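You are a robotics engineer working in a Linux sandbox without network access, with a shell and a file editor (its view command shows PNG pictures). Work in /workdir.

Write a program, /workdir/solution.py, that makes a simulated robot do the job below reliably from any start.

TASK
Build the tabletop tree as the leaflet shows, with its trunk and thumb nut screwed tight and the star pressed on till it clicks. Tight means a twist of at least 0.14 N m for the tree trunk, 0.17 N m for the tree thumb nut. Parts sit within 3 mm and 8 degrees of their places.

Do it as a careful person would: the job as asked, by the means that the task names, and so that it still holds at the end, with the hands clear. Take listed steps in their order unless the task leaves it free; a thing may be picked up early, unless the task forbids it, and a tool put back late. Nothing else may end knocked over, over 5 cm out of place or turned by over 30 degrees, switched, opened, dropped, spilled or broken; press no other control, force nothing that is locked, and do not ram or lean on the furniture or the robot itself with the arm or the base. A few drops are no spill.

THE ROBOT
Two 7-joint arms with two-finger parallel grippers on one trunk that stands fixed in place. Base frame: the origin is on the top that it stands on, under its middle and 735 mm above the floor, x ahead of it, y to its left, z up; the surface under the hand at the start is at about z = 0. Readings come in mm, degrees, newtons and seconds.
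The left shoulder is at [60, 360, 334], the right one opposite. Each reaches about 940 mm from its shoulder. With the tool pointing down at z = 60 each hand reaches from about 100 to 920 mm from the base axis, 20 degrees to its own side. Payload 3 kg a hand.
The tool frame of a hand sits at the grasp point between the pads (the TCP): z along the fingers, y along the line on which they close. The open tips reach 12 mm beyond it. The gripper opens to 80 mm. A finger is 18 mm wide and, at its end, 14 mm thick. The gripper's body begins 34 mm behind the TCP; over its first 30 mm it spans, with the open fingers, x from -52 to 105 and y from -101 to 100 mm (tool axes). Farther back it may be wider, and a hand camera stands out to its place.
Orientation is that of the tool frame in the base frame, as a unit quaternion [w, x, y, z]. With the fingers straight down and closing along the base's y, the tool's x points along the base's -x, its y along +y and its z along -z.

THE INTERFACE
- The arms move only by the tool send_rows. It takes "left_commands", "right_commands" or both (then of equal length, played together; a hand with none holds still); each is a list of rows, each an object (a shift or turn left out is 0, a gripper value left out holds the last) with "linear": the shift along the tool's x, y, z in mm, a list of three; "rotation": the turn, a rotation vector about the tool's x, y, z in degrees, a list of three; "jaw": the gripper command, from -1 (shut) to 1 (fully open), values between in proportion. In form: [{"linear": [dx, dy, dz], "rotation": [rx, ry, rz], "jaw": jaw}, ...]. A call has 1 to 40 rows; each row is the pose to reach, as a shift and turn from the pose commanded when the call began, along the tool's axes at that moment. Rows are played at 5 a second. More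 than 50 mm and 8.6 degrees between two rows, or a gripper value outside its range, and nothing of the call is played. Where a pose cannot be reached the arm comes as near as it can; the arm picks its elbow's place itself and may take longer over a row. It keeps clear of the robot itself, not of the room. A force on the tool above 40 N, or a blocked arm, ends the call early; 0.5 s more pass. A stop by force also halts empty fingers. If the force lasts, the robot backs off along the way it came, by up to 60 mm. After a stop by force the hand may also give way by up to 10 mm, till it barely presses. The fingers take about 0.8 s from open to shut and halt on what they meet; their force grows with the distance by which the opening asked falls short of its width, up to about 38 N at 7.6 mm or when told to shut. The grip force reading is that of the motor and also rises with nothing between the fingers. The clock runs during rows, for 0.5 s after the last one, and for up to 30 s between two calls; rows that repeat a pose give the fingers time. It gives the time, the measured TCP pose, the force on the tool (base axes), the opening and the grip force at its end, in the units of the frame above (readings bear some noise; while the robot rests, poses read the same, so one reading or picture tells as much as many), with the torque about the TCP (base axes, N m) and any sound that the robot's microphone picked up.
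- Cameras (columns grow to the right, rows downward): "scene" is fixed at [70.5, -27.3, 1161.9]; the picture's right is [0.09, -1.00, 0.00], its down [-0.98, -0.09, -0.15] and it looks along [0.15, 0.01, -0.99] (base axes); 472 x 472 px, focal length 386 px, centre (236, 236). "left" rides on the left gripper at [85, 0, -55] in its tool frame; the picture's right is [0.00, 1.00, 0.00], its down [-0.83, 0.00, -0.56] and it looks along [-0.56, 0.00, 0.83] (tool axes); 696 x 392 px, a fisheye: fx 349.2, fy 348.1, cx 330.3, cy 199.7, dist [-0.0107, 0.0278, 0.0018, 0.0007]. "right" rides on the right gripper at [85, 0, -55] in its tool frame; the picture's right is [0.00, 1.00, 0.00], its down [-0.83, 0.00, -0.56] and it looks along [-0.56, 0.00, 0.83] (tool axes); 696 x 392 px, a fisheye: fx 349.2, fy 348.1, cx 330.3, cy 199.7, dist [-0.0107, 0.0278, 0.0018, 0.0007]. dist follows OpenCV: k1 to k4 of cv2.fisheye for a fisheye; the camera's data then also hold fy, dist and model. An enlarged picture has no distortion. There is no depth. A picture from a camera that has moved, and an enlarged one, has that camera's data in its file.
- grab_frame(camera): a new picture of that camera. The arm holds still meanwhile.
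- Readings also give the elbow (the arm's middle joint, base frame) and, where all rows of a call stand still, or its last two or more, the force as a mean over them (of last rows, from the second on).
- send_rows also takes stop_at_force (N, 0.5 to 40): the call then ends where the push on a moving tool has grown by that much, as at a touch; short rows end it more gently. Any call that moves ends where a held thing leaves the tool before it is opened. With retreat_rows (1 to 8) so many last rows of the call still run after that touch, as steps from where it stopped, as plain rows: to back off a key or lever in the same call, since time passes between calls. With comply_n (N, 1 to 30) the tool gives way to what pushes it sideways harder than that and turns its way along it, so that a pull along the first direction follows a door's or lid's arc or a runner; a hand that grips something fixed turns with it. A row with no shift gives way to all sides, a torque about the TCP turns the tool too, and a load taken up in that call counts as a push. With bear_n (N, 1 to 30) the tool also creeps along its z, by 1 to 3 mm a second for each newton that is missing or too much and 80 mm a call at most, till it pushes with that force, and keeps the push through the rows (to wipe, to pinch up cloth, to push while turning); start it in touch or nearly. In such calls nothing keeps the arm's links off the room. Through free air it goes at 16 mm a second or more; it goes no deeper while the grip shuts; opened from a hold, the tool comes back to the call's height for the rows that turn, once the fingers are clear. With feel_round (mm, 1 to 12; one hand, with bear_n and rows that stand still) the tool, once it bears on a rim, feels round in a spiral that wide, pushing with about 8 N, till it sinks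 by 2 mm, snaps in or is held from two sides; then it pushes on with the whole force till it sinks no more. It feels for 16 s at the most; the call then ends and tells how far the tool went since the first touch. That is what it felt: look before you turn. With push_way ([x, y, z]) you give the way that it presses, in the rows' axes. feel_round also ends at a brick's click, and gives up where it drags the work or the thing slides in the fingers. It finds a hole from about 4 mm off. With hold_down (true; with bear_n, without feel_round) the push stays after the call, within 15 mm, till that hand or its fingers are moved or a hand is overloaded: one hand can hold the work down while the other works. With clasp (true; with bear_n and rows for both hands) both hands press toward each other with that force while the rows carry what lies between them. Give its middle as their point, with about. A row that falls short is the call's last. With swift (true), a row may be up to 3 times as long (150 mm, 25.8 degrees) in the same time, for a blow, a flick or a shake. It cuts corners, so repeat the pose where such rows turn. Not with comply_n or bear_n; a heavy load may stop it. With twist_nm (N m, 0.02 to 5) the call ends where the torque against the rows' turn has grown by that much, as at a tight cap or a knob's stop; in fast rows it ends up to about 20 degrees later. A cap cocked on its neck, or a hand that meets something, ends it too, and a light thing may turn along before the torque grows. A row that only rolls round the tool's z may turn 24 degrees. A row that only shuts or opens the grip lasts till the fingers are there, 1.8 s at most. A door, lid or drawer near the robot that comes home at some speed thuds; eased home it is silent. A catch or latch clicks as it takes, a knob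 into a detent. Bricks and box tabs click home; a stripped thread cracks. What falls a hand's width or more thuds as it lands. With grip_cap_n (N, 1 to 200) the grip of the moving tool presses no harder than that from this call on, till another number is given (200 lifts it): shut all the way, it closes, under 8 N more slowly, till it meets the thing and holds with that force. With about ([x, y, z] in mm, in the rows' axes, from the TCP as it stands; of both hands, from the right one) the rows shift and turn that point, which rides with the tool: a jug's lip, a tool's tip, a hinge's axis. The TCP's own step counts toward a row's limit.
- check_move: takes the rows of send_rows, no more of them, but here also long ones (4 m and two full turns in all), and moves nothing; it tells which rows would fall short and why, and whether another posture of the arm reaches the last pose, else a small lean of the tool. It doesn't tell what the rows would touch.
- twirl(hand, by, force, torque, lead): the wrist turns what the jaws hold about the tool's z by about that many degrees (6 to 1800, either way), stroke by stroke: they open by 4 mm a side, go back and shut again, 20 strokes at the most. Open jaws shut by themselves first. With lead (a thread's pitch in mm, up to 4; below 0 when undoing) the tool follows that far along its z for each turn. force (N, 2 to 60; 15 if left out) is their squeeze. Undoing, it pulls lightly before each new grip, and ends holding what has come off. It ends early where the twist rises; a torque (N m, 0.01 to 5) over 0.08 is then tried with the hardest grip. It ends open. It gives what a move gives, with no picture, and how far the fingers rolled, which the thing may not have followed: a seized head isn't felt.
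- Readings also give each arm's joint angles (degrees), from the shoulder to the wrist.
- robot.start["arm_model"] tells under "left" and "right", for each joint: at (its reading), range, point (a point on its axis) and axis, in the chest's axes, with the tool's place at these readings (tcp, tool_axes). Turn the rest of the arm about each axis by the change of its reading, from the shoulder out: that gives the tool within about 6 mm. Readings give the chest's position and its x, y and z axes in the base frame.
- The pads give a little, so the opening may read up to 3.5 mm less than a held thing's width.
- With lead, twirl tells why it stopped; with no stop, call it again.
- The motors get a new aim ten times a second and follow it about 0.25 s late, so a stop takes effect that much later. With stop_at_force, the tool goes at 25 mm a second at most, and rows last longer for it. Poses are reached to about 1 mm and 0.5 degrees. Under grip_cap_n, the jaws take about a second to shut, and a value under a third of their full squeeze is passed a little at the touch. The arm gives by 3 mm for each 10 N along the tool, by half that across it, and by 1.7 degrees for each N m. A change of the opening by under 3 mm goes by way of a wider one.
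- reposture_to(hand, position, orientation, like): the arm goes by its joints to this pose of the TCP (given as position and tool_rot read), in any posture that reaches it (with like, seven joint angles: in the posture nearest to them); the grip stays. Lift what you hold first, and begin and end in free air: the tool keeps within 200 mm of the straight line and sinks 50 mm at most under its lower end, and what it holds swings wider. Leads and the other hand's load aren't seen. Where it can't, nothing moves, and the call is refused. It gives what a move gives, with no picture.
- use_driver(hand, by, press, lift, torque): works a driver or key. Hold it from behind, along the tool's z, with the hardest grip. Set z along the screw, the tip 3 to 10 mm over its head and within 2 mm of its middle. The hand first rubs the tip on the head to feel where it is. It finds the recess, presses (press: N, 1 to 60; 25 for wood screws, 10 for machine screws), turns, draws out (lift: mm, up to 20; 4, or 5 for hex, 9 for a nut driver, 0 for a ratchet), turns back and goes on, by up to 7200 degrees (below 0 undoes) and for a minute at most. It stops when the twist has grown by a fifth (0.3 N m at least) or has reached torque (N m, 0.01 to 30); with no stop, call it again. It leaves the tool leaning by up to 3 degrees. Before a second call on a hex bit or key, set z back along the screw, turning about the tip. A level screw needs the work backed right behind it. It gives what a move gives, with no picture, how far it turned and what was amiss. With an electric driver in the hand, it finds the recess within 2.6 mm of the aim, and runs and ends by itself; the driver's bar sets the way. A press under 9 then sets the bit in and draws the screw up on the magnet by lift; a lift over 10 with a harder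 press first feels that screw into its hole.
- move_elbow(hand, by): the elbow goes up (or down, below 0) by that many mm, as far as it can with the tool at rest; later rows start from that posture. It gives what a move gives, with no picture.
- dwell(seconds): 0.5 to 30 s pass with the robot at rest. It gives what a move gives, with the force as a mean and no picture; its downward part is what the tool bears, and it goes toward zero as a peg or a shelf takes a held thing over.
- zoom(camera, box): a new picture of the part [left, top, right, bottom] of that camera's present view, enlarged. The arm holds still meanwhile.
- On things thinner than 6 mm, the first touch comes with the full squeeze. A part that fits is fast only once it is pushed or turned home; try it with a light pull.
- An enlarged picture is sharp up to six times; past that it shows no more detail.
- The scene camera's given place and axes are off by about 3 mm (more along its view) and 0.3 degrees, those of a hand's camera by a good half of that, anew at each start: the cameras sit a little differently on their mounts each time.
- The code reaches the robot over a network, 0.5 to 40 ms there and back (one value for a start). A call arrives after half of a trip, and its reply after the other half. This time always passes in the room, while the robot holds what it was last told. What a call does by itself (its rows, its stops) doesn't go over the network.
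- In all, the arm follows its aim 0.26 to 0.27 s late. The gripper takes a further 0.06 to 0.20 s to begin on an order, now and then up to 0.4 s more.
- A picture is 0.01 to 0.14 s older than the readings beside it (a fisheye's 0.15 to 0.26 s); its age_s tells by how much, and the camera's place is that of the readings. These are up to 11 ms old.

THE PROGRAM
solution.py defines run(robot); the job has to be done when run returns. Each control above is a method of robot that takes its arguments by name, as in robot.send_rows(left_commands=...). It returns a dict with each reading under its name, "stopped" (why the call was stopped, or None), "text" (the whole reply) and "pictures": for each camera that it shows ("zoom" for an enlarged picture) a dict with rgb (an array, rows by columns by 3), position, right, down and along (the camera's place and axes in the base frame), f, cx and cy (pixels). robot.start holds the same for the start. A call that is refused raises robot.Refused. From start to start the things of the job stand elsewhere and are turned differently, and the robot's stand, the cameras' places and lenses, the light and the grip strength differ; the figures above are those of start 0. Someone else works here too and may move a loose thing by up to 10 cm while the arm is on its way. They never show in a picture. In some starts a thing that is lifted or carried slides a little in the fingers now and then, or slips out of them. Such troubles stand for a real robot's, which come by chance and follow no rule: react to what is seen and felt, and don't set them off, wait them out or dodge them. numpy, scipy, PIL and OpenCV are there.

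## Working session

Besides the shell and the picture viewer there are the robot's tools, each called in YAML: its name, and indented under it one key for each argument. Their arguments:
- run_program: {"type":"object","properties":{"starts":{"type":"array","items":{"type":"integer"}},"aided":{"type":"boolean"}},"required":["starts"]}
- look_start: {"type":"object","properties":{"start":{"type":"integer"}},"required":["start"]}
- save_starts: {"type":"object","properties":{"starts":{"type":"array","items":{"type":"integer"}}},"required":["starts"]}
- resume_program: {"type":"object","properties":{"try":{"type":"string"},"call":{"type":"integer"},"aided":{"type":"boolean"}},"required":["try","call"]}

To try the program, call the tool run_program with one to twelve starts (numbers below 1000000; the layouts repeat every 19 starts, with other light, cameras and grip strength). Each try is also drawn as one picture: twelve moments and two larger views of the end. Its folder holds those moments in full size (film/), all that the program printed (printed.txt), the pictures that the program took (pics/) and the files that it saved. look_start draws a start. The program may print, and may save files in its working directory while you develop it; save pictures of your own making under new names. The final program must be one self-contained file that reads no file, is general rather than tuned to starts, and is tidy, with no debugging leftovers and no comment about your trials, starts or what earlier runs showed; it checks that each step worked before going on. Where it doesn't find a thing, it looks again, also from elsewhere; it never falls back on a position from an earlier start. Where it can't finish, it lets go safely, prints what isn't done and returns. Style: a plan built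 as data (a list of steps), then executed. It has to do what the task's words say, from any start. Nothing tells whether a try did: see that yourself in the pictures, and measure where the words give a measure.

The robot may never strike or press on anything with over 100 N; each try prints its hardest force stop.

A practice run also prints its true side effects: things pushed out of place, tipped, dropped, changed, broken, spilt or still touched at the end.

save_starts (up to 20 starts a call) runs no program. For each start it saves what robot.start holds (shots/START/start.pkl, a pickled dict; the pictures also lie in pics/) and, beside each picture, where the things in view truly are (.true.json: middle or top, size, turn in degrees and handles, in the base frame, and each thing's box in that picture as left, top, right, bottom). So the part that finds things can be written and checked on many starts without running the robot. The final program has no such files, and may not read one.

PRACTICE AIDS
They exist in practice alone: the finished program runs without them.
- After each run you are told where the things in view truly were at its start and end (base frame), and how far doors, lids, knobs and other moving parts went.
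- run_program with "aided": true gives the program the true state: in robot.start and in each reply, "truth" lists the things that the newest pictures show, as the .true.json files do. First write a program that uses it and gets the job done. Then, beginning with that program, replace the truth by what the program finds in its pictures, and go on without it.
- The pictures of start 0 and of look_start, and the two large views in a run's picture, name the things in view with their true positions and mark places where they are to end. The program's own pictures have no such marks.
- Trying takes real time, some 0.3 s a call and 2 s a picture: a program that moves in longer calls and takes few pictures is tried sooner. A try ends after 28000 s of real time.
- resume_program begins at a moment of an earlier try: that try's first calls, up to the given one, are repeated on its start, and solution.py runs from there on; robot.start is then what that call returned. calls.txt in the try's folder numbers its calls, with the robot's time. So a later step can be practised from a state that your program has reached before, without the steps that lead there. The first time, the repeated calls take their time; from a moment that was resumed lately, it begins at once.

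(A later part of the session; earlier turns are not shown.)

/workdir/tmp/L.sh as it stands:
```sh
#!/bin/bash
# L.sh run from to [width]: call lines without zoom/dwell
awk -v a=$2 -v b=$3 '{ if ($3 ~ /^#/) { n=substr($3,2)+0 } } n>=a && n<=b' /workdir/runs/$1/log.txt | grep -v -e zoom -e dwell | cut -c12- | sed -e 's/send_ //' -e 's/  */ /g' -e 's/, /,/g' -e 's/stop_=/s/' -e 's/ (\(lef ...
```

run_program:
  starts: [20,41,61,82,103,123,143,163]
  aided: true

```text
start 20: the program ran to its end; ended at 682 s after 390 calls; force stops 0; side effects: none; picture: runs/021_start20/film.png
truly, at the start (base frame, mm): tree collar middle [249.0, -42.0, 19.0], turned -109.0 degrees; longest dark bough middle [403.0, 159.0, 22.0], turned 147.0 degrees; longest pale bough middle [415.0, -254.0, 22.0], turned 98.0 degrees; wooden bead middle [178.0, -133.0, 16.0], turned 49.0 degrees; long dark bough middle [218.0, 240.0, 22.0], turned -142.0 degrees; long pale bough middle [248.0, -407.0, 22.0], turned -93.0 degrees; wooden bead middle [78.0, -228.0, 7.0], turned -130.0 degrees; short dark bough middle [362.0, 47.0, 22.0], turned -7.0 degrees; short pale bough middle [131.0, -183.0, 19.0], turned 176.0 degrees; wooden bead middle [297.0, -296.0, 16.0], turned 40.0 degrees; shortest dark bough middle [495.0, -74.0, 22.0], turned 66.0 degrees; shortest pale bough middle [354.0, -246.0, 22.0], turned 73.0 degrees; tree trunk middle [490.0, -190.0, 108.0], turned -90.0 degrees; tree thumb nut middle [143.0, 64.0, 5.0], turned -135.0 degrees; tree star middle [220.0, -240.0, 45.0], turned -90.0 degrees; leaflet middle [634.0, -60.0, 142.0], turned -90.0 degrees
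truly, at the end (base frame, mm): tree collar middle [371.0, -60.0, 45.0], turned -151.0 degrees; longest dark bough middle [369.0, -60.0, 76.0], turned 90.0 degrees; longest pale bough middle [369.0, -59.0, 76.0], turned -180.0 degrees; wooden bead middle [178.0, -133.0, 16.0], turned 48.0 degrees; long dark bough middle [218.0, 240.0, 22.0], turned -142.0 degrees; long pale bough middle [248.0, -407.0, 22.0], turned -93.0 degrees; wooden bead middle [78.0, -228.0, 7.0], turned -130.0 degrees; short dark bough middle [266.0, 105.0, 22.0], turned 135.0 degrees; short pale bough middle [130.0, -183.0, 19.0], turned 176.0 degrees; wooden bead middle [297.0, -296.0, 16.0], turned 40.0 degrees; shortest dark bough middle [511.0, 245.0, 22.0], turned 90.0 degrees; shortest pale bough middle [354.0, -246.0, 22.0], turned 73.0 degrees; tree trunk middle [370.0, -60.0, 134.0], turned 38.0 degrees; tree thumb nut middle [143.0, 64.0, 5.0], turned -135.0 degrees; tree star middle [220.0, -240.0, 45.0], turned -90.0 degrees
bead: no way to take it
bead: no way to take it
bead: no way to take it
bead: no way to take it
Not done: bead, long dark bough, long pale bough, bead, short dark bough, short pale bough, bead, shortest dark bough, shortest pale bough, thumb nut, star

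start 41: the program ran to its end; ended at 1761 s after 1237 calls; force stops 0; side effects: none; picture: runs/021_start41/film.png
truly, at the start (base frame, mm): tree collar middle [511.0, 42.0, 19.0], turned 175.0 degrees; longest dark bough middle [366.0, 251.0, 22.0], turned -57.0 degrees; longest pale bough middle [460.0, -375.0, 22.0], turned -90.0 degrees; wooden bead middle [312.0, -38.0, 16.0], turned -93.0 degrees; long dark bough middle [294.0, 77.0, 22.0], turned 34.0 degrees; long pale bough middle [195.0, -227.0, 21.0], turned -180.0 degrees; wooden bead middle [527.0, -116.0, 16.0], turned -149.0 degrees; short dark bough middle [592.0, 157.0, 22.0], turned -164.0 degrees; short pale bough middle [225.0, -383.0, 22.0], turned -4.0 degrees; wooden bead middle [527.0, -63.0, 16.0], turned 91.0 degrees; shortest dark bough middle [490.0, 129.0, 22.0], turned 89.0 degrees; shortest pale bough middle [271.0, -438.0, 22.0], turned 168.0 degrees; tree trunk middle [540.0, -240.0, 108.0], turned -90.0 degrees; tree thumb nut middle [222.0, -84.0, 14.0], turned -96.0 degrees; tree star middle [270.0, -290.0, 45.0], turned -90.0 degrees; leaflet middle [684.0, -110.0, 142.0], turned -90.0 degrees
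truly, at the end (base frame, mm): tree collar middle [420.0, -109.0, 45.0], turned 66.0 degrees; longest dark bough middle [421.0, -110.0, 76.0], turned -99.0 degrees; longest pale bough middle [421.0, -110.0, 76.0], turned 171.0 degrees; wooden bead middle [421.0, -110.0, 176.0], turned -116.0 degrees; long dark bough middle [421.0, -110.0, 116.0], turned -99.0 degrees; long pale bough middle [421.0, -110.0, 116.0], turned 171.0 degrees; wooden bead middle [421.0, -110.0, 136.0], turned -77.0 degrees; short dark bough middle [421.0, -110.0, 156.0], turned -99.0 degrees; short pale bough middle [421.0, -111.0, 156.0], turned 171.0 degrees; wooden bead middle [421.0, -110.0, 96.0], turned -52.0 degrees; shortest dark bough middle [421.0, -110.0, 196.0], turned 82.0 degrees; shortest pale bough middle [426.0, -111.0, 229.0], turned 173.0 degrees; tree trunk middle [421.0, -110.0, 134.0], turned 38.0 degrees; tree thumb nut middle [222.0, -84.0, 14.0], turned -96.0 degrees; tree star middle [270.0, -290.0, 45.0], turned -90.0 degrees
trunk: the trunk has left the fingers
longest pale bough: it is not on the tree
longest pale bough: no room for the hand
shortest pale bough: it is not on the tree
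shortest pale bough: it is not on the tree
shortest pale bough: the shortest pale bough is not to be seen
shortest pale bough: it is not on the tree
Not done: shortest pale bough, thumb nut, star

start 61: the program ran to its end; ended at 1295 s after 889 calls; force stops 0; side effects: none; picture: runs/021_start61/film.png
truly, at the start (base frame, mm): tree collar middle [490.0, 70.0, 19.0], turned -90.0 degrees; longest dark bough middle [348.0, 244.0, 22.0], turned 104.0 degrees; longest pale bough middle [506.0, -416.0, 22.0], turned 9.0 degrees; wooden bead middle [410.0, 125.0, 16.0], turned -60.0 degrees; long dark bough middle [181.0, 48.0, 22.0], turned 90.0 degrees; long pale bough middle [303.0, -403.0, 22.0], turned -100.0 degrees; wooden bead middle [223.0, 184.0, 16.0], turned 179.0 degrees; short dark bough middle [515.0, 252.0, 22.0], turned 159.0 degrees; short pale bough middle [350.0, -325.0, 22.0], turned -90.0 degrees; wooden bead middle [336.0, 108.0, 16.0], turned -14.0 degrees; shortest dark bough middle [288.0, 245.0, 22.0], turned -102.0 degrees; shortest pale bough middle [367.0, -202.0, 22.0], turned 31.0 degrees; tree trunk middle [490.0, -190.0, 108.0], turned -90.0 degrees; tree thumb nut middle [215.0, -326.0, 14.0], turned 26.0 degrees; tree star middle [220.0, -240.0, 45.0], turned -90.0 degrees; leaflet middle [634.0, -60.0, 142.0], turned -90.0 degrees
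truly, at the end (base frame, mm): tree collar middle [369.0, -60.0, 45.0], turned -41.0 degrees; longest dark bough middle [371.0, -60.0, 76.0], turned 90.0 degrees; longest pale bough middle [371.0, -61.0, 76.0], turned 1.0 degrees; wooden bead middle [371.0, -60.0, 136.0], turned -63.0 degrees; long dark bough middle [371.0, -60.0, 116.0], turned -90.0 degrees; long pale bough middle [371.0, -61.0, 116.0], turned -180.0 degrees; wooden bead middle [370.0, -60.0, 96.0], turned 132.0 degrees; short dark bough middle [371.0, -60.0, 156.0], turned 90.0 degrees; short pale bough middle [371.0, -61.0, 182.0], turned -109.0 degrees; wooden bead middle [336.0, 108.0, 16.0], turned -14.0 degrees; shortest dark bough middle [288.0, 245.0, 22.0], turned -102.0 degrees; shortest pale bough middle [367.0, -202.0, 22.0], turned 31.0 degrees; tree trunk middle [370.0, -60.0, 134.0], turned 35.0 degrees; tree thumb nut middle [215.0, -326.0, 14.0], turned 26.0 degrees; tree star middle [220.0, -240.0, 45.0], turned -90.0 degrees
short pale bough: it is not on the tree
short pale bough: the short pale bough is not where it was
short pale bough: the short pale bough is not to be seen
short pale bough: the short pale bough is not to be seen
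Not done: short pale bough, bead, shortest dark bough, shortest pale bough, thumb nut, star

start 82: the program ran to its end; ended at 1485 s after 826 calls; force stops 0; side effects: none; picture: runs/021_start82/film.png
truly, at the start (base frame, mm): tree collar middle [255.0, 25.0, 19.0], turned 0.0 degrees; longest dark bough middle [336.0, 260.0, 22.0], turned -99.0 degrees; longest pale bough middle [396.0, -418.0, 22.0], turned -92.0 degrees; wooden bead middle [420.0, 165.0, 16.0], turned 176.0 degrees; long dark bough middle [290.0, 205.0, 22.0], turned -90.0 degrees; long pale bough middle [236.0, -353.0, 22.0], turned 39.0 degrees; wooden bead middle [161.0, -54.0, 16.0], turned -23.0 degrees; short dark bough middle [211.0, 170.0, 22.0], turned 51.0 degrees; short pale bough middle [413.0, -210.0, 22.0], turned 84.0 degrees; wooden bead middle [238.0, -53.0, 16.0], turned -74.0 degrees; shortest dark bough middle [224.0, 271.0, 22.0], turned 24.0 degrees; shortest pale bough middle [535.0, -392.0, 22.0], turned 60.0 degrees; tree trunk middle [490.0, -190.0, 108.0], turned -90.0 degrees; tree thumb nut middle [436.0, 102.0, 14.0], turned -128.0 degrees; tree star middle [220.0, -240.0, 45.0], turned -90.0 degrees; leaflet middle [634.0, -60.0, 142.0], turned -90.0 degrees
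truly, at the end (base frame, mm): tree collar middle [372.0, -62.0, 45.0], turned 37.0 degrees; longest dark bough middle [371.0, -63.0, 76.0], turned 90.0 degrees; longest pale bough middle [371.0, -63.0, 76.0], turned 0.0 degrees; wooden bead middle [372.0, -62.0, 136.0], turned 179.0 degrees; long dark bough middle [372.0, -62.0, 116.0], turned -90.0 degrees; long pale bough middle [372.0, -62.0, 116.0], turned 0.0 degrees; wooden bead middle [371.0, -63.0, 96.0], turned 19.0 degrees; short dark bough middle [372.0, -63.0, 156.0], turned 90.0 degrees; short pale bough middle [372.0, -63.0, 156.0], turned 0.0 degrees; wooden bead middle [371.0, -63.0, 176.0], turned -56.0 degrees; shortest dark bough middle [372.0, -63.0, 196.0], turned -91.0 degrees; shortest pale bough middle [371.0, -63.0, 196.0], turned -1.0 degrees; tree trunk middle [372.0, -63.0, 134.0], turned 38.0 degrees; tree thumb nut middle [372.0, -63.0, 214.0], turned -104.0 degrees; tree star middle [372.0, -63.0, 250.0], turned -90.0 degrees
The tree is built.

start 103: the program ran to its end; ended at 990 s after 644 calls; force stops 0; side effects: none; picture: runs/021_start103/film.png
truly, at the start (base frame, mm): tree collar middle [519.0, 127.0, 19.0], turned 178.0 degrees; longest dark bough middle [421.0, 354.0, 22.0], turned -141.0 degrees; longest pale bough middle [519.0, -362.0, 22.0], turned -160.0 degrees; wooden bead middle [214.0, -1.0, 16.0], turned -168.0 degrees; long dark bough middle [360.0, 181.0, 22.0], turned 97.0 degrees; long pale bough middle [357.0, -216.0, 22.0], turned -89.0 degrees; wooden bead middle [223.0, 73.0, 16.0], turned 40.0 degrees; short dark bough middle [590.0, 278.0, 22.0], turned 22.0 degrees; short pale bough middle [199.0, -148.0, 20.0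], turned -126.0 degrees; wooden bead middle [295.0, 114.0, 16.0], turned -176.0 degrees; shortest dark bough middle [266.0, 302.0, 22.0], turned -44.0 degrees; shortest pale bough middle [233.0, -248.0, 22.0], turned 169.0 degrees; tree trunk middle [540.0, -140.0, 108.0], turned -90.0 degrees; tree thumb nut middle [528.0, -263.0, 14.0], turned 131.0 degrees; tree star middle [270.0, -190.0, 45.0], turned -90.0 degrees; leaflet middle [684.0, -10.0, 142.0], turned -90.0 degrees
truly, at the end (base frame, mm): tree collar middle [422.0, -10.0, 45.0], turned 167.0 degrees; longest dark bough middle [421.0, -10.0, 76.0], turned -89.0 degrees; longest pale bough middle [421.0, -10.0, 76.0], turned 1.0 degrees; long dark bough middle [421.0, -11.0, 116.0], turned 90.0 degrees; long pale bough middle [421.0, -11.0, 116.0], turned 180.0 degrees; wooden bead middle [421.0, -10.0, 136.0], turned 0.0 degrees; short dark bough middle [421.0, -11.0, 156.0], turned 90.0 degrees; short pale bough middle [312.0, -87.0, 16.0], turned -85.0 degrees; wooden bead middle [295.0, 114.0, 16.0], turned -176.0 degrees; shortest dark bough middle [266.0, 302.0, 22.0], turned -44.0 degrees; shortest pale bough middle [233.0, -248.0, 22.0], turned 169.0 degrees; tree trunk middle [421.0, -10.0, 134.0], turned 22.0 degrees; tree thumb nut middle [528.0, -263.0, 14.0], turned 131.0 degrees; tree star middle [270.0, -190.0, 45.0], turned -90.0 degrees
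short pale bough: it is not on the tree
short pale bough: the short pale bough is not where it was
short pale bough: the short pale bough is not where it was
short pale bough: the short pale bough is not where it was
Not done: short pale bough, bead, shortest dark bough, shortest pale bough, thumb nut, star

start 123: the program ran to its end; ended at 1558 s after 889 calls; force stops 0; side effects: none; picture: runs/021_start123/film.png
truly, at the start (base frame, mm): tree collar middle [478.0, 161.0, 19.0], turned -18.0 degrees; longest dark bough middle [216.0, -20.0, 22.0], turned -178.0 degrees; longest pale bough middle [391.0, -357.0, 22.0], turned -154.0 degrees; wooden bead middle [233.0, 69.0, 16.0], turned -52.0 degrees; long dark bough middle [350.0, 84.0, 22.0], turned -103.0 degrees; long pale bough middle [181.0, -260.0, 19.0], turned 49.0 degrees; wooden bead middle [550.0, 78.0, 16.0], turned -64.0 degrees; short dark bough middle [567.0, 224.0, 22.0], turned -69.0 degrees; short pale bough middle [564.0, -438.0, 22.0], turned -35.0 degrees; wooden bead middle [400.0, -245.0, 16.0], turned -68.0 degrees; shortest dark bough middle [463.0, 237.0, 22.0], turned 147.0 degrees; shortest pale bough middle [311.0, -232.0, 22.0], turned 88.0 degrees; tree trunk middle [540.0, -240.0, 108.0], turned -90.0 degrees; tree thumb nut middle [212.0, -122.0, 14.0], turned 18.0 degrees; tree star middle [270.0, -290.0, 45.0], turned -90.0 degrees; leaflet middle [684.0, -110.0, 142.0], turned -90.0 degrees
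truly, at the end (base frame, mm): tree collar middle [419.0, -109.0, 45.0], turned -15.0 degrees; longest dark bough middle [420.0, -110.0, 76.0], turned -89.0 degrees; longest pale bough middle [420.0, -110.0, 76.0], turned -179.0 degrees; wooden bead middle [419.0, -110.0, 176.0], turned -62.0 degrees; long dark bough middle [419.0, -109.0, 116.0], turned -89.0 degrees; long pale bough middle [179.0, -260.0, 19.0], turned 49.0 degrees; wooden bead middle [419.0, -110.0, 96.0], turned -104.0 degrees; short dark bough middle [419.0, -110.0, 156.0], turned -180.0 degrees; short pale bough middle [419.0, -110.0, 156.0], turned 90.0 degrees; wooden bead middle [419.0, -109.0, 136.0], turned -46.0 degrees; shortest dark bough middle [419.0, -109.0, 196.0], turned -1.0 degrees; shortest pale bough middle [419.0, -109.0, 196.0], turned -91.0 degrees; tree trunk middle [419.0, -109.0, 134.0], turned 8.0 degrees; tree thumb nut middle [419.0, -109.0, 214.0], turned 85.0 degrees; tree star middle [419.0, -109.0, 250.0], turned 180.0 degrees
The tree is built.

start 143: the program ran to its end; ended at 791 s after 466 calls; force stops 0; side effects: none; picture: runs/021_start143/film.png
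truly, at the start (base frame, mm): tree collar middle [540.0, 20.0, 19.0], turned -90.0 degrees; longest dark bough middle [588.0, 220.0, 22.0], turned -67.0 degrees; longest pale bough middle [431.0, -469.0, 22.0], turned -90.0 degrees; wooden bead middle [483.0, -3.0, 16.0], turned 55.0 degrees; long dark bough middle [343.0, 231.0, 22.0], turned -106.0 degrees; long pale bough middle [231.0, -236.0, 22.0], turned 4.0 degrees; wooden bead middle [212.0, 129.0, 16.0], turned 178.0 degrees; short dark bough middle [371.0, 26.0, 22.0], turned -5.0 degrees; short pale bough middle [392.0, -346.0, 22.0], turned 8.0 degrees; wooden bead middle [247.0, -79.0, 16.0], turned -73.0 degrees; shortest dark bough middle [490.0, 105.0, 22.0], turned -54.0 degrees; shortest pale bough middle [490.0, -322.0, 22.0], turned 93.0 degrees; tree trunk middle [540.0, -240.0, 108.0], turned -90.0 degrees; tree thumb nut middle [431.0, -282.0, 14.0], turned 118.0 degrees; tree star middle [270.0, -290.0, 45.0], turned -90.0 degrees; round log base middle [420.0, -110.0, 27.0], turned -90.0 degrees
truly, at the end (base frame, mm): tree collar middle [422.0, -112.0, 45.0], turned -133.0 degrees; longest dark bough middle [423.0, -112.0, 76.0], turned -95.0 degrees; longest pale bough middle [493.0, -232.0, 16.0], turned 72.0 degrees; wooden bead middle [483.0, -3.0, 16.0], turned 55.0 degrees; long dark bough middle [343.0, 231.0, 22.0], turned -106.0 degrees; long pale bough middle [231.0, -236.0, 22.0], turned 4.0 degrees; wooden bead middle [212.0, 129.0, 16.0], turned 178.0 degrees; short dark bough middle [371.0, 26.0, 22.0], turned -5.0 degrees; short pale bough middle [392.0, -346.0, 22.0], turned 8.0 degrees; wooden bead middle [247.0, -79.0, 16.0], turned -73.0 degrees; shortest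 dark bough middle [490.0, 105.0, 22.0], turned -54.0 degrees; shortest pale bough middle [510.0, -322.0, 16.0], turned 89.0 degrees; tree trunk middle [423.0, -112.0, 134.0], turned 9.0 degrees; tree thumb nut middle [431.0, -282.0, 14.0], turned 118.0 degrees; tree star middle [270.0, -290.0, 45.0], turned -90.0 degrees
longest pale bough: it is not on the tree
longest pale bough: the longest pale bough is not where it was
longest pale bough: the longest pale bough is not where it was
longest pale bough: the longest pale bough is not to be seen
Not done: longest pale bough, bead, long dark bough, long pale bough, bead, short dark bough, short pale bough, bead, shortest dark bough, shortest pale bough, thumb nut, star

start 163: the program ran to its end; ended at 1416 s after 793 calls; force stops 0; side effects: none; picture: runs/021_start163/film.png
truly, at the start (base frame, mm): tree collar middle [282.0, 117.0, 19.0], turned 134.0 degrees; longest dark bough middle [563.0, 240.0, 22.0], turned 37.0 degrees; longest pale bough middle [443.0, -423.0, 22.0], turned -98.0 degrees; wooden bead middle [227.0, -36.0, 16.0], turned 2.0 degrees; long dark bough middle [278.0, 271.0, 22.0], turned 28.0 degrees; long pale bough middle [229.0, -71.0, 22.0], turned 0.0 degrees; wooden bead middle [538.0, -123.0, 16.0], turned -143.0 degrees; short dark bough middle [428.0, 182.0, 22.0], turned 90.0 degrees; short pale bough middle [321.0, -372.0, 22.0], turned 100.0 degrees; wooden bead middle [311.0, 196.0, 16.0], turned -72.0 degrees; shortest dark bough middle [460.0, 205.0, 22.0], turned -90.0 degrees; shortest pale bough middle [541.0, -306.0, 22.0], turned -166.0 degrees; tree trunk middle [540.0, -190.0, 108.0], turned -90.0 degrees; tree thumb nut middle [383.0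, -383.0, 14.0], turned 164.0 degrees; tree star middle [270.0, -240.0, 45.0], turned -90.0 degrees; leaflet middle [684.0, -60.0, 142.0], turned -90.0 degrees
truly, at the end (base frame, mm): tree collar middle [422.0, -58.0, 45.0], turned 130.0 degrees; longest dark bough middle [422.0, -59.0, 76.0], turned 89.0 degrees; longest pale bough middle [422.0, -59.0, 76.0], turned 178.0 degrees; wooden bead middle [422.0, -58.0, 176.0], turned 51.0 degrees; long dark bough middle [421.0, -58.0, 116.0], turned 89.0 degrees; long pale bough middle [422.0, -58.0, 116.0], turned 179.0 degrees; wooden bead middle [421.0, -58.0, 96.0], turned 122.0 degrees; short dark bough middle [422.0, -58.0, 156.0], turned 89.0 degrees; short pale bough middle [422.0, -58.0, 156.0], turned 179.0 degrees; wooden bead middle [421.0, -58.0, 136.0], turned -143.0 degrees; shortest dark bough middle [421.0, -58.0, 196.0], turned -92.0 degrees; shortest pale bough middle [421.0, -59.0, 196.0], turned 178.0 degrees; tree trunk middle [421.0, -58.0, 134.0], turned 20.0 degrees; tree thumb nut middle [421.0, -58.0, 214.0], turned -39.0 degrees; tree star middle [421.0, -58.0, 250.0], turned -90.0 degrees
longest dark bough: no room for the hand
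The tree is built.
```

```bash
cd /workdir; cat > tmp/S.sh <<'E'
#!/bin/bash
# S.sh run step [width]: non-call lines of a step
awk -v s=$2 '$3=="STEP"{on=($4==s)} on' /workdir/runs/$1/log.txt | grep -v '  #' | grep -v look_for | cut -c6- | sed -e 's/\[cpu [0-9.]*\] //' -e 's/  */ /g' -e 's/\[ /[/g' | cut -c1-${3:-190}
E
chmod +x tmp/S.sh; tmp/S.sh 021_start143 3; echo; tmp/S.sh 021_start103 9; grep -h END runs/021_*/log.txt
```

```text
 505 STEP 3 longest pale bough (after call 227)
 505 improve longest pale bough: take right c2.7 hold[-46.2 0. 16.7 0. -30. 0. ] w14 at[430.9 -468.4 9. ] short0 / put None
 522 sight longest pale bough [430.9 -469.3 22.4] y90.4 err [-0.1 -0.3 0.4] yaw 0.4 tilt 0.0/0 like [0.83, 0.82, 0.81]
 531 take longest pale bough
 541 sight_tip base [422.5 -112. 21.5] y0.0 err [0.5 -0. -5.5] yaw -87.0 tilt 0.0/0 tyaw -93.0 agr [0.3, 0.32] trunk err [0.5 -0. -1. ] yaw -10.0 tilt 0.0/0
 541 sight_held change [2.6 0. -0.3 0. 1.9 -0.1] err [-2.4 0.3 2.7] yaw -0.4 tilt 2.2/0 agr [0.79, 0.85]
 548 enter right c0.2 hold[-49.1 0. 15.8 -0. -28.1 0.1] w14 at[422.5 -112. 62.5] short0 peck [0. 0. -0.]
 568 lower False left 11.4
 576 find_on_rod False longest pale bough None miss None like [0.14, 0.22]
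 582 find_on_rod False longest pale bough None miss None like [0.12, 0.17]
 582 PRINT longest pale bough: it is not on the tree
 619 find_on_rod False longest pale bough None miss None like [0.09, 0.09]
 619 improve longest pale bough: take None / put right c1.7 hold[-21.4 0. 17. 0. -10. 0. ] w14 at[510. 245. 9.] short0
 631 sight TROUBLE the longest pale bough is not where it was
 631 take TROUBLE the longest pale bough is not where it was
 631 PRINT longest pale bough: the longest pale bough is not where it was
 672 find_on_rod False longest pale bough None miss None like [0.12, 0.16]
 672 improve longest pale bough: take right c5.4 hold[-40.2 0. 16.7 0. -30. 0. ] w14 at[487. -230.9 10.1] short1 / put None
 685 sight TROUBLE the longest pale bough is not where it was
 685 take TROUBLE the longest pale bough is not where it was
 685 PRINT longest pale bough: the longest pale bough is not where it was
 711 find_on_rod False longest pale bough None miss None like [0.11, 0.19]
 744 find_on_rod False longest pale bough None miss None like [0.09, 0.13]
 786 find_on_rod False longest pale bough None miss None like [0.12, 0.2]
 786 PRINT longest pale bough: the longest pale bough is not to be seen
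 786 carry_out False
 791 PRINT Not done: longest pale bough, bead, long dark bough, long pale bough, bead, short dark bough, short pale bough, bead, shortest dark bough, shortest pale bough, thumb nut, star
 791 END cpu 46 rss 398

 724 STEP 9 short pale bough (after call 438)
 724 improve short pale bough: take left c2.9 hold[-40.2 0. 16.7 0. -30. 0. ] w14 at[200.7 -146.4 6.4] short0 / put None
 740 sight short pale bough [197.3 -147.6 20.4] y54.9 err [-0.7 0.4 0.4] yaw -0.1 tilt 9.9/10 like [0.12, 0.16, 0.81]
 748 take short pale bough
 761 sight_tip base [419.6 -9.9 21.6] y0.0 err [-0.4 0.1 -5.4] yaw -90.0 tilt 0.0/0 tyaw -90.0 agr [0.59, 0.54] trunk err [-0.4 0.1 -0.9] yaw -22.0 tilt 0.0/0
 761 sight_held change [7.8 -0. -6.2 -0. 1.7 0. ] err [-9.9 -0.5 3.1] yaw 0.3 tilt 1.9/3 agr [0.59, 0.75]
 789 sight_held change [0. 0. 0. 0. 0. 0.] err [-10.1 0. -11.9] yaw 0.1 tilt 0.2/17 agr [0.07, 0.44]
 807 enter left c0.2 hold[-50.3 -0. 18.4 0. -28.3 -0. ] w14 at[417.6 -9.9 142.6] short0 peck [-2. 0. 0.]
 827 lower False left 20.5
 833 find_on_rod False short pale bough None miss None like [0.18, 0.28]
 838 find_on_rod False short pale bough None miss None like [0.12, 0.2]
 838 PRINT short pale bough: it is not on the tree
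 872 find_on_rod False short pale bough None miss None like [0.37, 0.35]
 872 improve short pale bough: take left c5.1 hold[34.2 0. 16.7 0. 30. 0. ] w14 at[317.2 -88.4 9.4] short0 / put None
 886 sight TROUBLE the short pale bough is not where it was
 886 take TROUBLE the short pale bough is not where it was
 886 PRINT short pale bough: the short pale bough is not where it was
 924 find_on_rod False short pale bough None miss None like [0.18, 0.19]
 924 improve short pale bough: take left c8.0 hold[40.2 0. 16.7 0. 30. 0. ] w14 at[317.8 -84.9 9. ] short1 / put None
 944 sight TROUBLE the short pale bough is not where it was
 944 take TROUBLE the short pale bough is not where it was
 944 PRINT short pale bough: the short pale bough is not where it was
 966 find_on_rod False short pale bough None miss None like [0.14, 0.07]
 966 improve short pale bough: take left c4.5 hold[33.6 0. 16.9 0. 15. 0. ] w14 at[319.8 -86.3 11.5] short0 / put None
 983 sight TROUBLE the short pale bough is not where it was
 983 take TROUBLE the short pale bough is not where it was
 983 PRINT short pale bough: the short pale bough is not where it was
 983 carry_out False
 990 PRINT Not done: short pale bough, bead, shortest dark bough, shortest pale bough, thumb nut, star
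 990 END cpu 61 rss 375
2023   990 END cpu 61 rss 375
3763  1558 END cpu 68 rss 399
1489   791 END cpu 46 rss 398
4169  1416 END cpu 63 rss 324
1251   682 END cpu 47 rss 380
3333  1761 END cpu 119 rss 384
2397  1295 END cpu 83 rss 380
4123  1485 END cpu 71 rss 386
```

View /workdir/runs/021_start163/film.png

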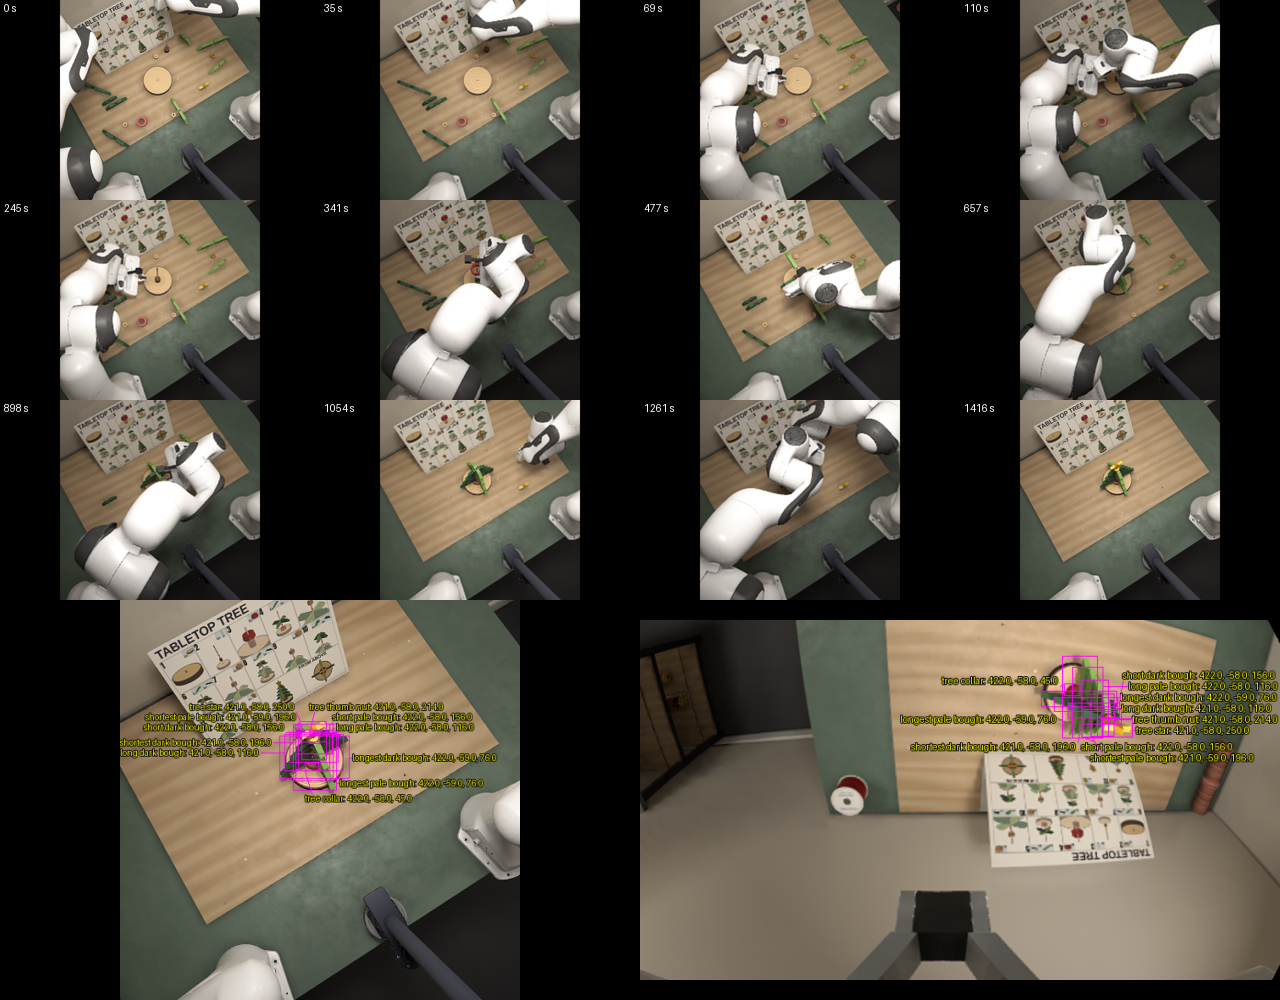

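```bash
cd /workdir; tmp/L.sh 021_start143 248 285 120 | grep -v "^ *[a-z]"; ls runs/021_start143/pics | wc -l;  tmp/S.sh 021_start143 2 | grep -e sight_ -e enter -e find_on -e improve
```

```text
 #250 r n3 p[433.7,-196.8,277.0] F[-0.7,0.5,0.2] Tz0.01 gap13.3 j-165 
 #251 repos r n0 p[433.2,-27.0,268.7] F[-0.6,0.2,0.0] Tz0.01 gap13.3 j-150 
 #252 r n3 p[434.7,-28.1,221.5] F[0.4,0.9,0.6] Tz0.02 gap13.3 j-152 
 #256 r n9 p[471.8,-112.7,242.9] F[0.1,0.3,-0.5] Tz0.01 gap13.3 j-159 
 #257 r n2 p[471.6,-112.7,237.8] F[-0.4,-0.8,2.1] Tz0.03 gap13.3 j-159 
 #258 r n10 s3.5 p[472.1,-111.5,230.9] F[1.4,-1.7,3.1] Tz0.11 gap13.4 j-159 
 #259 r n27 s3 p[472.0,-111.3,219.9] F[0.3,0.1,0.0] Tz-0.02 gap13.4 j-159 ST 13: FORCE
 #260 r n10 p[472.5,-111.5,219.7] F[-0.7,0.0,4.2] Tz0.05 gap13.4 j-160 
 #261 r n17 s3 p[471.9,-111.4,215.5] F[0.4,0.2,-0.5] Tz0.01 gap13.3 j-160 ST 7: FORCE
 #262 r n10 p[472.0,-112.1,215.3] F[0.5,0.2,-0.4] Tz0.02 gap13.3 j-160 
 #263 r n12 s3 p[472.3,-111.6,215.2] F[-0.7,0.5,0.1] Tz0.00 gap13.4 j-160 ST 2: FORCE
 #264 r n10 p[472.2,-111.3,214.9] F[0.5,0.0,3.0] Tz-0.01 gap13.3 j-160 
 #265 r n12 s3 p[472.4,-111.0,214.2] F[-0.2,-0.3,-0.4] Tz0.00 gap13.3 j-160 ST 4: FORCE
 #266 r n10 p[472.2,-111.4,214.0] F[0.2,0.7,0.7] Tz0.00 gap13.3 j-160 
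 #267 r n11 s3 p[472.3,-111.3,214.0] F[0.2,0.1,0.7] Tz0.03 gap13.3 j-160 ST 3: FORCE
 #268 r n10 p[472.3,-111.2,213.7] F[0.0,-0.1,3.2] Tz0.04 gap13.3 j-160 
 #269 r n1 p[472.1,-111.4,212.5] F[0.5,-0.9,0.6] Tz-0.01 gap23.8 j-160 
 #270 repos r n0 p[471.4,-26.5,121.7] F[0.5,1.3,-0.2] Tz0.02 gap23.8 j-156 
 #271 r n2 p[471.2,-27.4,104.1] F[-0.1,0.4,-0.7] Tz-0.03 gap23.8 j-156 
 #274 r n6 p[471.2,-132.1,125.0] F[0.7,0.9,0.0] Tz-0.03 gap23.8 j-163 heard: thud
 #277 repos r n0 p[471.8,-152.3,274.6] F[0.2,-0.3,0.7] Tz0.01 gap23.8 j-162 
 #278 r n2 p[471.4,-151.4,274.0] F[-0.6,-0.3,-1.0] Tz0.01 gap23.8 j-161 
 #281 r n3 p[471.7,-71.4,273.9] F[0.2,0.0,0.0] Tz0.02 gap23.8 j-154 
PRINT longest pale bough: it is not on the tree
 #284 repos r n0 p[330.0,-370.0,699.7] F[-0.1,-0.4,-0.4] Tz0.00 gap23.8 j-2 
 #285 r n2 p[330.2,-369.8,699.6] F[-0.3,0.5,-0.2] Tz-0.01 gap23.8 j-2 
206
 439 improve longest dark bough: take left c2.5 hold[-46.2 0. 16.7 0. -30. 0. ] w14 at[587.6 220.6 9. ] short0 / put None
 474 sight_tip base [422.2 -112.3 21.4] y0.0 err [0.2 -0.3 -5.6] yaw -87.0 tilt 0.0/0 tyaw -93.0 agr [0.45, 0.45] trunk err [0.2 -0.3 -1.1] yaw -10.0 tilt 0.0/0
 474 sight_held change [0.8 0. -0.7 0. -0.2 0. ] err [0.1 -0.5 0.2] yaw -0.1 tilt 0.3/0 agr [0.78, 0.82]
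 480 enter left c0.1 hold[-47.3 0. 17.3 -0. -30.2 -0. ] w14 at[422.2 -112.3 62.4] short0 peck [-0. 0. -0.]
 505 find_on_rod True longest dark bough [421.7 -112.6 76.6] y89.7 err [-0.3 0.4 0.6] yaw -0.3 tilt 0.5/0 miss [-0.3 0.4 1.2 -0.5 -0.1 -0.3] like [0.64, 0.63]
```

```bash
cd /workdir; cat tv.py; cat src/d_scene.py
```

```text
import sys,glob,json,pickle,time,os
exec(''.join(open(f).read() for f in sorted(glob.glob('/workdir/src/[a-e]_*.py'))))
np.set_printoptions(precision=2,suppress=True,linewidth=160)
def camera_pose(picture):
    axes = np.column_stack([picture["right"], picture["down"], picture["along"]])
    return make_pose(Rotation.from_matrix(axes).as_matrix(), picture["position"])
def rd(r,h): return make_pose(Rotation.from_quat(np.roll(np.array(r[h+'_tool_rot'],float),-1)).as_matrix(),r[h+'_position'])
def cams(s):
    st=pickle.load(open(f'/workdir/shots/{s%19}/start.pkl','rb'))
    return {h:Camera(st['pictures'][h],make_pose(np.array(st['arm_model'][h]['tool_axes']).T,st[h+'_position'])) for h in ('left','right')}
def loadpic(f):
    d=json.load(open(f[:-4]+'.json')); d={k:np.array(v) if isinstance(v,list) else v for k,v in d.items()}; d['rgb']=cv2.imread(f)[:,:,::-1]; return d
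def draw(view,items,crop=True,size=500,gain=1.0,screens=()):
    im=np.clip(view.rgb*gain,0,255).astype(np.uint8)[:,:,::-1].copy(); P=[]
    for sh,p in items:
        e=view.outline(sh,p,screens)
        if len(e): P.append(view.trace(e,inv(view.pose)@p)[0])
    P=np.vstack(P) if P else np.array([[0,0],[695,695.]])
    c=(P.min(0)+P.max(0))/2; r=(P.max(0)-P.min(0)).max()*0.58+6
    if not crop: c=np.array([348,348.]); r=348
    k=size/(2*r); M=np.array([[k,0,-k*(c[0]-r)],[0,k,-k*(c[1]-r)]])
    im=cv2.warpAffine(im,M,(size,size),flags=cv2.INTER_CUBIC)
    for q in P@M[:,:2].T+M[:,2]: cv2.circle(im,tuple((q*16).round().astype(int).tolist()),12,(255,0,255),-1,cv2.LINE_AA,4)
    return im
def tile(ims,nc,out='/workdir/tmp/m.png'):
    ims=list(ims)
    while len(ims)%nc: ims.append(ims[0]*0)
    cv2.imwrite(out,np.vstack([np.hstack(ims[i:i+nc]) for i in range(0,len(ims),nc)]))
def camsof(st): return {h:Camera(st['pictures'][h],rd(st,h)) for h in ('left','right')}
def sharp(sh,P,V,slack=0.25):
    hits=[]
    for v in V:
        e=v.outline(sh,P)
        if not len(e): continue
        k=v.scale(apply(P,e[:,0].mean(0))); miss,st=nearest_edges(v,*v.trace(e,inv(v.pose)@P),max(3,k*1.0),sh.dark)
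        hits.extend(st*np.exp(-.5*(miss/k/slack)**2))
    return np.mean(hits)
class Fake(Shape):
    def __init__(s,e): s.edges=np.vstack(e); s.planes=[]; s.dark=False; s.barrels=(); s.middle=np.zeros(3)
def load15(s):
    recs,st=pickle.load(open(f'/workdir/runs/015_start{s}/recs.pkl','rb')); C=camsof(st)
    for h in C:
        V=[View(r['pic'],C[h]) for r in recs if r['tag']=='finger' and r['hand']==h][:2]
        x=adjust(OPEN_PADS,V,lambda x,v: v.pose@inv(twist(x))@inv(v.pose)@v.tool,[2,2,2,.1,.1,.3],[4,3,2,1,.6,.4,.3]); C[h].fix=twist(x)
    return lambda tag,h:[View(r['pic'],C[h]) for r in recs if r['tag']==tag and r['hand']==h]

LEN=dict(longest=190,long=155,short=120,shortest=85)
def truepose(t):
    c=np.array(t['centre'],float); n=t['name']
    h={'collar':10,'bough':13,'bead':7,'trunk':98.5,'nut':5,'star':28}.get(n.split()[-1],0)
    return shift(*c)@turn(z=t['yaw'])@shift(z=-h)
def kit():
    U,SIDE,FLIP=np.eye(4),turn(x=90),turn(x=180)
    K=[Thing(BASE,None,'base','wood',resting(BASE,U)),Thing(TRUNK,None,'tree trunk','wood',resting(TRUNK,U,turn(x=93.5))),Thing(COLLAR,None,'tree collar','red',resting(COLLAR,U,FLIP,SIDE)),Thing(NUT,None,'tree thumb nut','gold',resting(NUT,U,SIDE)),Thing(STAR,None,'tree star','gold',[shift(z=8)]+resting(STAR,SIDE))]
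    K+=[Thing(BEAD,None,'wooden bead','wood',resting(BEAD,U,SIDE)) for i in range(3)]
    for n,l in LEN.items():
        for c in ('dark','pale'):
            sh=bough_shape(l,c=='dark'); K.append(Thing(sh,None,f'{n} {c} bough',c,resting(sh,U,SIDE,FLIP)))
    return K
def parts():
    P=[trunk(),round_part('collar','red',COLLAR,26,165)]
    for i,(n,l) in enumerate(LEN.items()):
        P+=[bough(n,'dark',l,52+40*i),bough(n,'pale',l,52+40*i)]
        if i<3: P.append(round_part('bead','wood',BEAD,78+40*i,105-40*i))
    return P+[round_part('nut','gold',NUT,198),star()]
def layout(s):
    T={}
    for c in ('scene','left','right'):
        for t in json.load(open(f'/workdir/shots/{s}/pics/000_{c}.true.json'))['things']: T[(t['name'],tuple(t['centre']))]=t
    T=list(T.values()); P=parts()
    tr=[t for t in T if t['name']=='tree trunk']; sr=[t for t in T if t['name']=='tree star']
    B=np.array(tr[0]['centre'][:2])-(120,-130) if tr else np.array(sr[0]['centre'][:2])+(150,180)
    for p in P:
        m=[t for t in T if t['name'].replace('tree ','').replace('wooden ','').replace('thumb ','')==p.name]
        if m: T.remove(m[0]); p.pose=truepose(m[0]); p.true=m[0]
    base=Thing(BASE,shift(*B,9)); leaf=Thing(LEAFLET,shift(B[0]+168,B[1],9))
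    F=Floor.__new__(Floor); F.heights=np.full(Floor.CELLS,9); F.high=np.array([900,B[1]+695])
    for p in P:
        if p.pose is not None and p.true['foot_top_z'][0]<5: F.heights[norm(F.points(0)[...,:2]-p.middle[:2])<60]=0
    return P,base,leaf,F
# ---------------------------------------------------------------- the table and what is on it

BOARD_TOP, CLUTTER_TOP = 9, 80
FOUND = 0.5  # the agreement from which a thing counts as seen


@dataclass(eq=False)
class Thing:
    """rests are the ways it can lie on a floor at z = 0, the usual one first."""
    shape: Shape
    pose: np.ndarray = None
    name: str = ""
    colour: str = "wood"
    rests: list = field(default_factory=list)

    @property
    def middle(self):
        return apply(self.pose, self.shape.middle)

    def hides(self, points, eye, margin):
        back = inv(self.pose)
        return self.shape.hides(apply(back, points), apply(back, eye), margin)

    def overlaps(self, others, depth):
        """Whether the thing and one of the others reach into each other by more than depth."""
        for other in others:
            apart = norm(self.middle - other.middle)
            if apart < 13:
                return True
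            if apart < self.shape.radius + other.shape.radius:
                for a, b in ((self, other), (other, self)):
                    points = apply(inv(a.pose), apply(b.pose, b.shape.skin))
                    if any(((points @ p[:, :3].T + p[:, 3]).max(1) < -depth).any() for p in a.shape.planes):
                        return True
        return False


def resting(shape, *turns):
    """Poses that set a shape, turned in these ways, on z = 0 with its middle over the origin."""
    poses = [way @ shift(*-shape.middle) for way in turns]
    return [shift(z=-apply(pose, shape.corners)[:, 2].min()) @ pose for pose in poses]


class Floor:
    """The height of the table cell by cell: the mat, the board on it, and unknown things."""
    STEP, CORNER, CELLS = 4, np.array([-40, -800]), (220, 400)

    def __init__(self, views):
        seen = {colour: self.map(views, colour, z) for colour, z in (("board", BOARD_TOP), ("mat", 0))}
        self.board = self.largest(seen["board"] & ~seen["mat"], 3)
        rim = cv2.convexHull(cv2.findNonZero(self.board.astype(np.uint8)))
        self.board = cv2.fillConvexPoly(np.zeros(self.CELLS, np.uint8), rim, 1) > 0
        table = self.opened(seen["mat"], 7) | self.board
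        clutter = self.opened(~table, 15)
        self.heights = np.where(clutter, CLUTTER_TOP, self.board * BOARD_TOP)
        self.low, self.high = (pick(self.points(0)[table], 0)[:2] for pick in (np.min, np.max))

    def points(self, z):
        cells = np.moveaxis(np.indices(self.CELLS), 0, -1) * self.STEP + self.CORNER
        return np.dstack([cells, np.zeros(self.CELLS) + z])

    def map(self, views, colour, z):
        return np.any([view.matches(colour, self.points(z)) for view in views], 0)

    @staticmethod
    def opened(mask, size):
        disc = cv2.getStructuringElement(cv2.MORPH_ELLIPSE, (size, size))
        return cv2.morphologyEx(mask.astype(np.uint8), cv2.MORPH_OPEN, disc) > 0

    def largest(self, mask, size):
        _, labels, stats, _ = cv2.connectedComponentsWithStats(self.opened(mask, size).astype(np.uint8))
        return labels == 1 + np.argmax(np.r_[stats[1:, cv2.CC_STAT_AREA], 0])

    def at(self, points):
        cells = np.round((np.asarray(points)[..., :2] - self.CORNER) / self.STEP).astype(int)
        return self.heights[tuple(np.moveaxis(np.clip(cells, 0, np.array(self.CELLS) - 1), -1, 0))]


def patches(view, colour, floor, known):
    """The patches of a colour that no known thing explains, as points a little above the table."""
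    mask = Floor.opened(view.mask(colour)[::2, ::2], 3)
    eye = origin(view.pose)
    rays = np.c_[(2 * np.c_[columns, rows] - view.centre) / view.f, np.ones(len(rows))] @ view.pose[:3, :3].T
    points = eye + rays * (BOARD_TOP + 14 - eye[2]) / np.minimum(rays[:, 2:], -0.1)
    keep = view.shows(apply(inv(view.pose), points))
    for thing in [*known, *view.screens]:
        keep[keep] = ~thing.hides(points[keep], eye, 4)
    mask[rows, columns] = keep
    labels = cv2.connectedComponents(cv2.dilate(mask.astype(np.uint8), np.ones((7, 7))))[1][rows, columns] * keep
    found = [points[labels == label] for label in np.unique(labels[keep])]
    return [patch for patch in found
            if 4 * len(patch) > 150 * view.scale(patch[0]) ** 2 and floor.at(patch.mean(0)) < CLUTTER_TOP]


def strip(patch):
    """The middle, heading and length of the fullest straight strip in a patch."""
    yaws = np.radians(np.arange(0, 180, 4))
    across = (patch[:, :2] - patch[:, :2].mean(0)) @ [-np.sin(yaws), np.cos(yaws)]
    offsets = np.arange(-60, 61, 6)
    counts = (abs(across[::len(patch) // 300 + 1, :, None] - offsets) < 9).sum(0)
    way, offset = np.unravel_index(counts.argmax(), counts.shape)
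    inside = abs(across[:, way] - offsets[offset]) < 22
    middle, size, yaw = cv2.minAreaRect(patch[inside, :2].astype(np.float32))
    return np.array(middle), yaw + 90 * (size[1] > size[0]), max(size)


def guesses(thing, rest, views, floor, marks):
    """Rough poses for a thing in one of its rests, as (score, pose, view). marks are its colour's patches."""
    def standing(place, yaws):
        return [shift(*place[:2], floor.at(place) % CLUTTER_TOP) @ turn(z=yaw) @ rest for yaw in yaws]

    yaws = range(0, 360, 12) if 1 < lean(rest) < 179 or thing.shape is STAR else [0]
    if thing.colour == "wood":
        for place in grid(450, 720, 0, step=90) + (400, 0, 20):
            near = [view for view in views if view.shows(apply(inv(view.pose), place))]
            for view in sorted(near, key=lambda v: norm(origin(v.pose) - place))[:2]:
                yield from ((*peak, view) for peak in peaks(thing.shape, standing(place, yaws), view, floor))
    for view, patch in marks:
        place = patch.mean(0)
        if thing.colour in ("dark", "pale"):
            place, yaw, length = strip(patch)
            if abs(length - np.ptp(thing.shape.corners[:, 0])) > 25:
                continue
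            yaws = [yaw + side + off for side in (0, 180)[:1 + (abs(rest[2, 1]) > 0.5)] for off in (-4, -2, 0, 2, 4)]
        reach = 24 if thing.shape is STAR else 14
        yield *search(thing.shape, standing(place, yaws), [view], grid(reach, reach, 0))[0], view


def peaks(shape, poses, view, floor):
    """The good places for a shape within a tile of the table."""
    shifts = grid(48, 48, 0, step=1.6)
    free = floor.at(origin(poses[0]) + shifts) < CLUTTER_TOP
    if not free.any():
        return
    scores = np.array([sweep(shape, pose, view, shifts) for pose in poses]) * free
    for _ in range(3):
        way, spot = np.unravel_index(scores.argmax(), scores.shape)
        yield scores[way, spot], shift(*shifts[spot]) @ poses[way]
        scores[:, norm(shifts - shifts[spot]) < 18] = 0


def colour_share(thing, pose, view, screens):
    """How much of what shows of a thing at a pose has its colour."""
    eye = origin(view.pose)
    points = apply(pose, thing.shape.skin[::len(thing.shape.skin) // 150 + 1])
    points = points[Thing(thing.shape, pose).hides(points, eye, -1.5) & view.shows(apply(inv(view.pose), points))]
    for other in [*view.screens, *screens]:
        points = points[~other.hides(points, eye, 1)]
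    near = 0.42 * view.matches("green", points) * (thing.colour in ("dark", "pale"))
    return np.maximum(view.matches(thing.colour, points), near).sum() / (len(points) + 1)


def likeness(thing, pose, views, screens):
    """How well a thing at a pose explains the views. Its colour counts for less where two views agree on its edges."""
    edges = min(agreement(thing.shape, pose, [view], screens) for view in views)
    colour = np.mean([colour_share(thing, pose, view, screens) for view in views])
    return edges * np.clip(colour / 0.55, 0.7 * (len(views) > 1), 1)


def levelled(thing, pose):
    """The pose, turned about the thing's middle into the nearest of its rests."""
    rest = max(thing.rests, key=lambda rest: rest[2, :3] @ pose[2, :3])
    level = turn(z=heading(pose @ inv(rest))) @ rest
    return shift(*apply(pose, thing.shape.middle) - apply(level, thing.shape.middle)) @ level


def grounded(thing, pose, view, floor):
    """The pose, moved along the line of sight till the thing rests on the table."""
    middle = apply(pose, thing.shape.middle)
    gap = apply(pose, thing.shape.corners)[:, 2].min() - floor.at(middle) % CLUTTER_TOP
    ray = middle - origin(view.pose)
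    return shift(*ray * -gap / ray[2]) @ pose


def settle(thing, pose, views, floor, screens):
    """Fits a thing on the table, level unless a slant suits the views clearly better. Gives a score too."""
    level = grounded(thing, levelled(thing, pose), views[0], floor)
    level = fit(thing.shape, level, views, (4, 4, 0.3, 0.05, 0.05, 3), 3, screens)
    options = [(likeness(thing, level, views, screens), level)]
    if len(thing.rests) > 1 and (options[0][0] < 0.85 or len(views) > 1):
        for start in (level, pose):
            slanted = fit(thing.shape, start, views, (4, 4, 4, 6, 6, 3), 4, screens)
            score = likeness(thing, slanted, views, screens) - 0.05
            options.append((score, slanted if len(views) > 1 else grounded(thing, slanted, views[0], floor)))
    return max(options, key=first)


def find(things, views, floor, known, usual=True):
    """Gives a pose to those things that the views show, in their usual rests or in the others."""
    marks = {colour: [(view, patch) for view in views if colour != "wood" for patch in patches(view, colour, floor, known)]
             for colour in {thing.colour for thing in things}}
    finds = []
    for thing in {thing.shape: thing for thing in things}.values():
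        for rest in thing.rests[:1] if usual else thing.rests[1:]:
            rough = sorted(guesses(thing, rest, views, floor, marks[thing.colour]), key=lambda guess: -guess[0])
            tried = []
            for score, pose, view in rough:
                found = Thing(thing.shape, pose)
                if score < max(0.2, 0.6 * rough[0][0]) or len(tried) > 3 + 2 * sum(t.shape is thing.shape for t in things):
                    break
                if sum(norm(found.middle - place) < 15 for place in tried) < 2 and not found.overlaps(known, 6):
                    tried.append(found.middle)
                    score, found.pose = settle(thing, pose, [view], floor, known)
                    finds.append((score * min(1, view.share(thing.shape, found.pose, known) / 0.8), found))
    taken = list(known)
    for score, found in sorted(finds, key=lambda item: -item[0]):
        wanted = [thing for thing in things if thing.shape is found.shape and thing.pose is None]
        if wanted and score > FOUND and not found.overlaps(taken, 3):
            wanted[0].pose = found.pose
            taken.append(wanted[0])


def find_leaflet(views, floor):
    """The leaflet's pose, from its lower edge: the near side of the largest patch of paper."""
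    paper = floor.largest(floor.map(views, "paper", BOARD_TOP) & floor.board, 3)
    points = floor.points(BOARD_TOP)[paper]
    if len(points) < 500:
        return None
    edge = points[points[:, 0] < points[:, 0].min() + 30]
    start = shift(edge[:, 0].min(), (edge[:, 1].min() + edge[:, 1].max()) / 2, BOARD_TOP)
    return search(LEAFLET, [start @ turn(z=yaw) for yaw in range(-12, 13, 2)], views, grid(16, 24, 0, step=2))[0][1]


def wood_tint(views):
    """The tint of the board, which is the commonest warm one."""
    tints = np.vstack([np.dstack(tint(view.blurred(1.1)[::8, ::8])).reshape(-1, 2) for view in views])
    warm = tints[(tints[:, 0] > 0.03) & (tints[:, 0] - tints[:, 1] > 0.22)]
    middle = np.median(warm, 0)
    for reach in (0.12, 0.08, 0.05, 0.05):
        middle = warm[norm(warm - middle) < reach].mean(0)
    return middle
```

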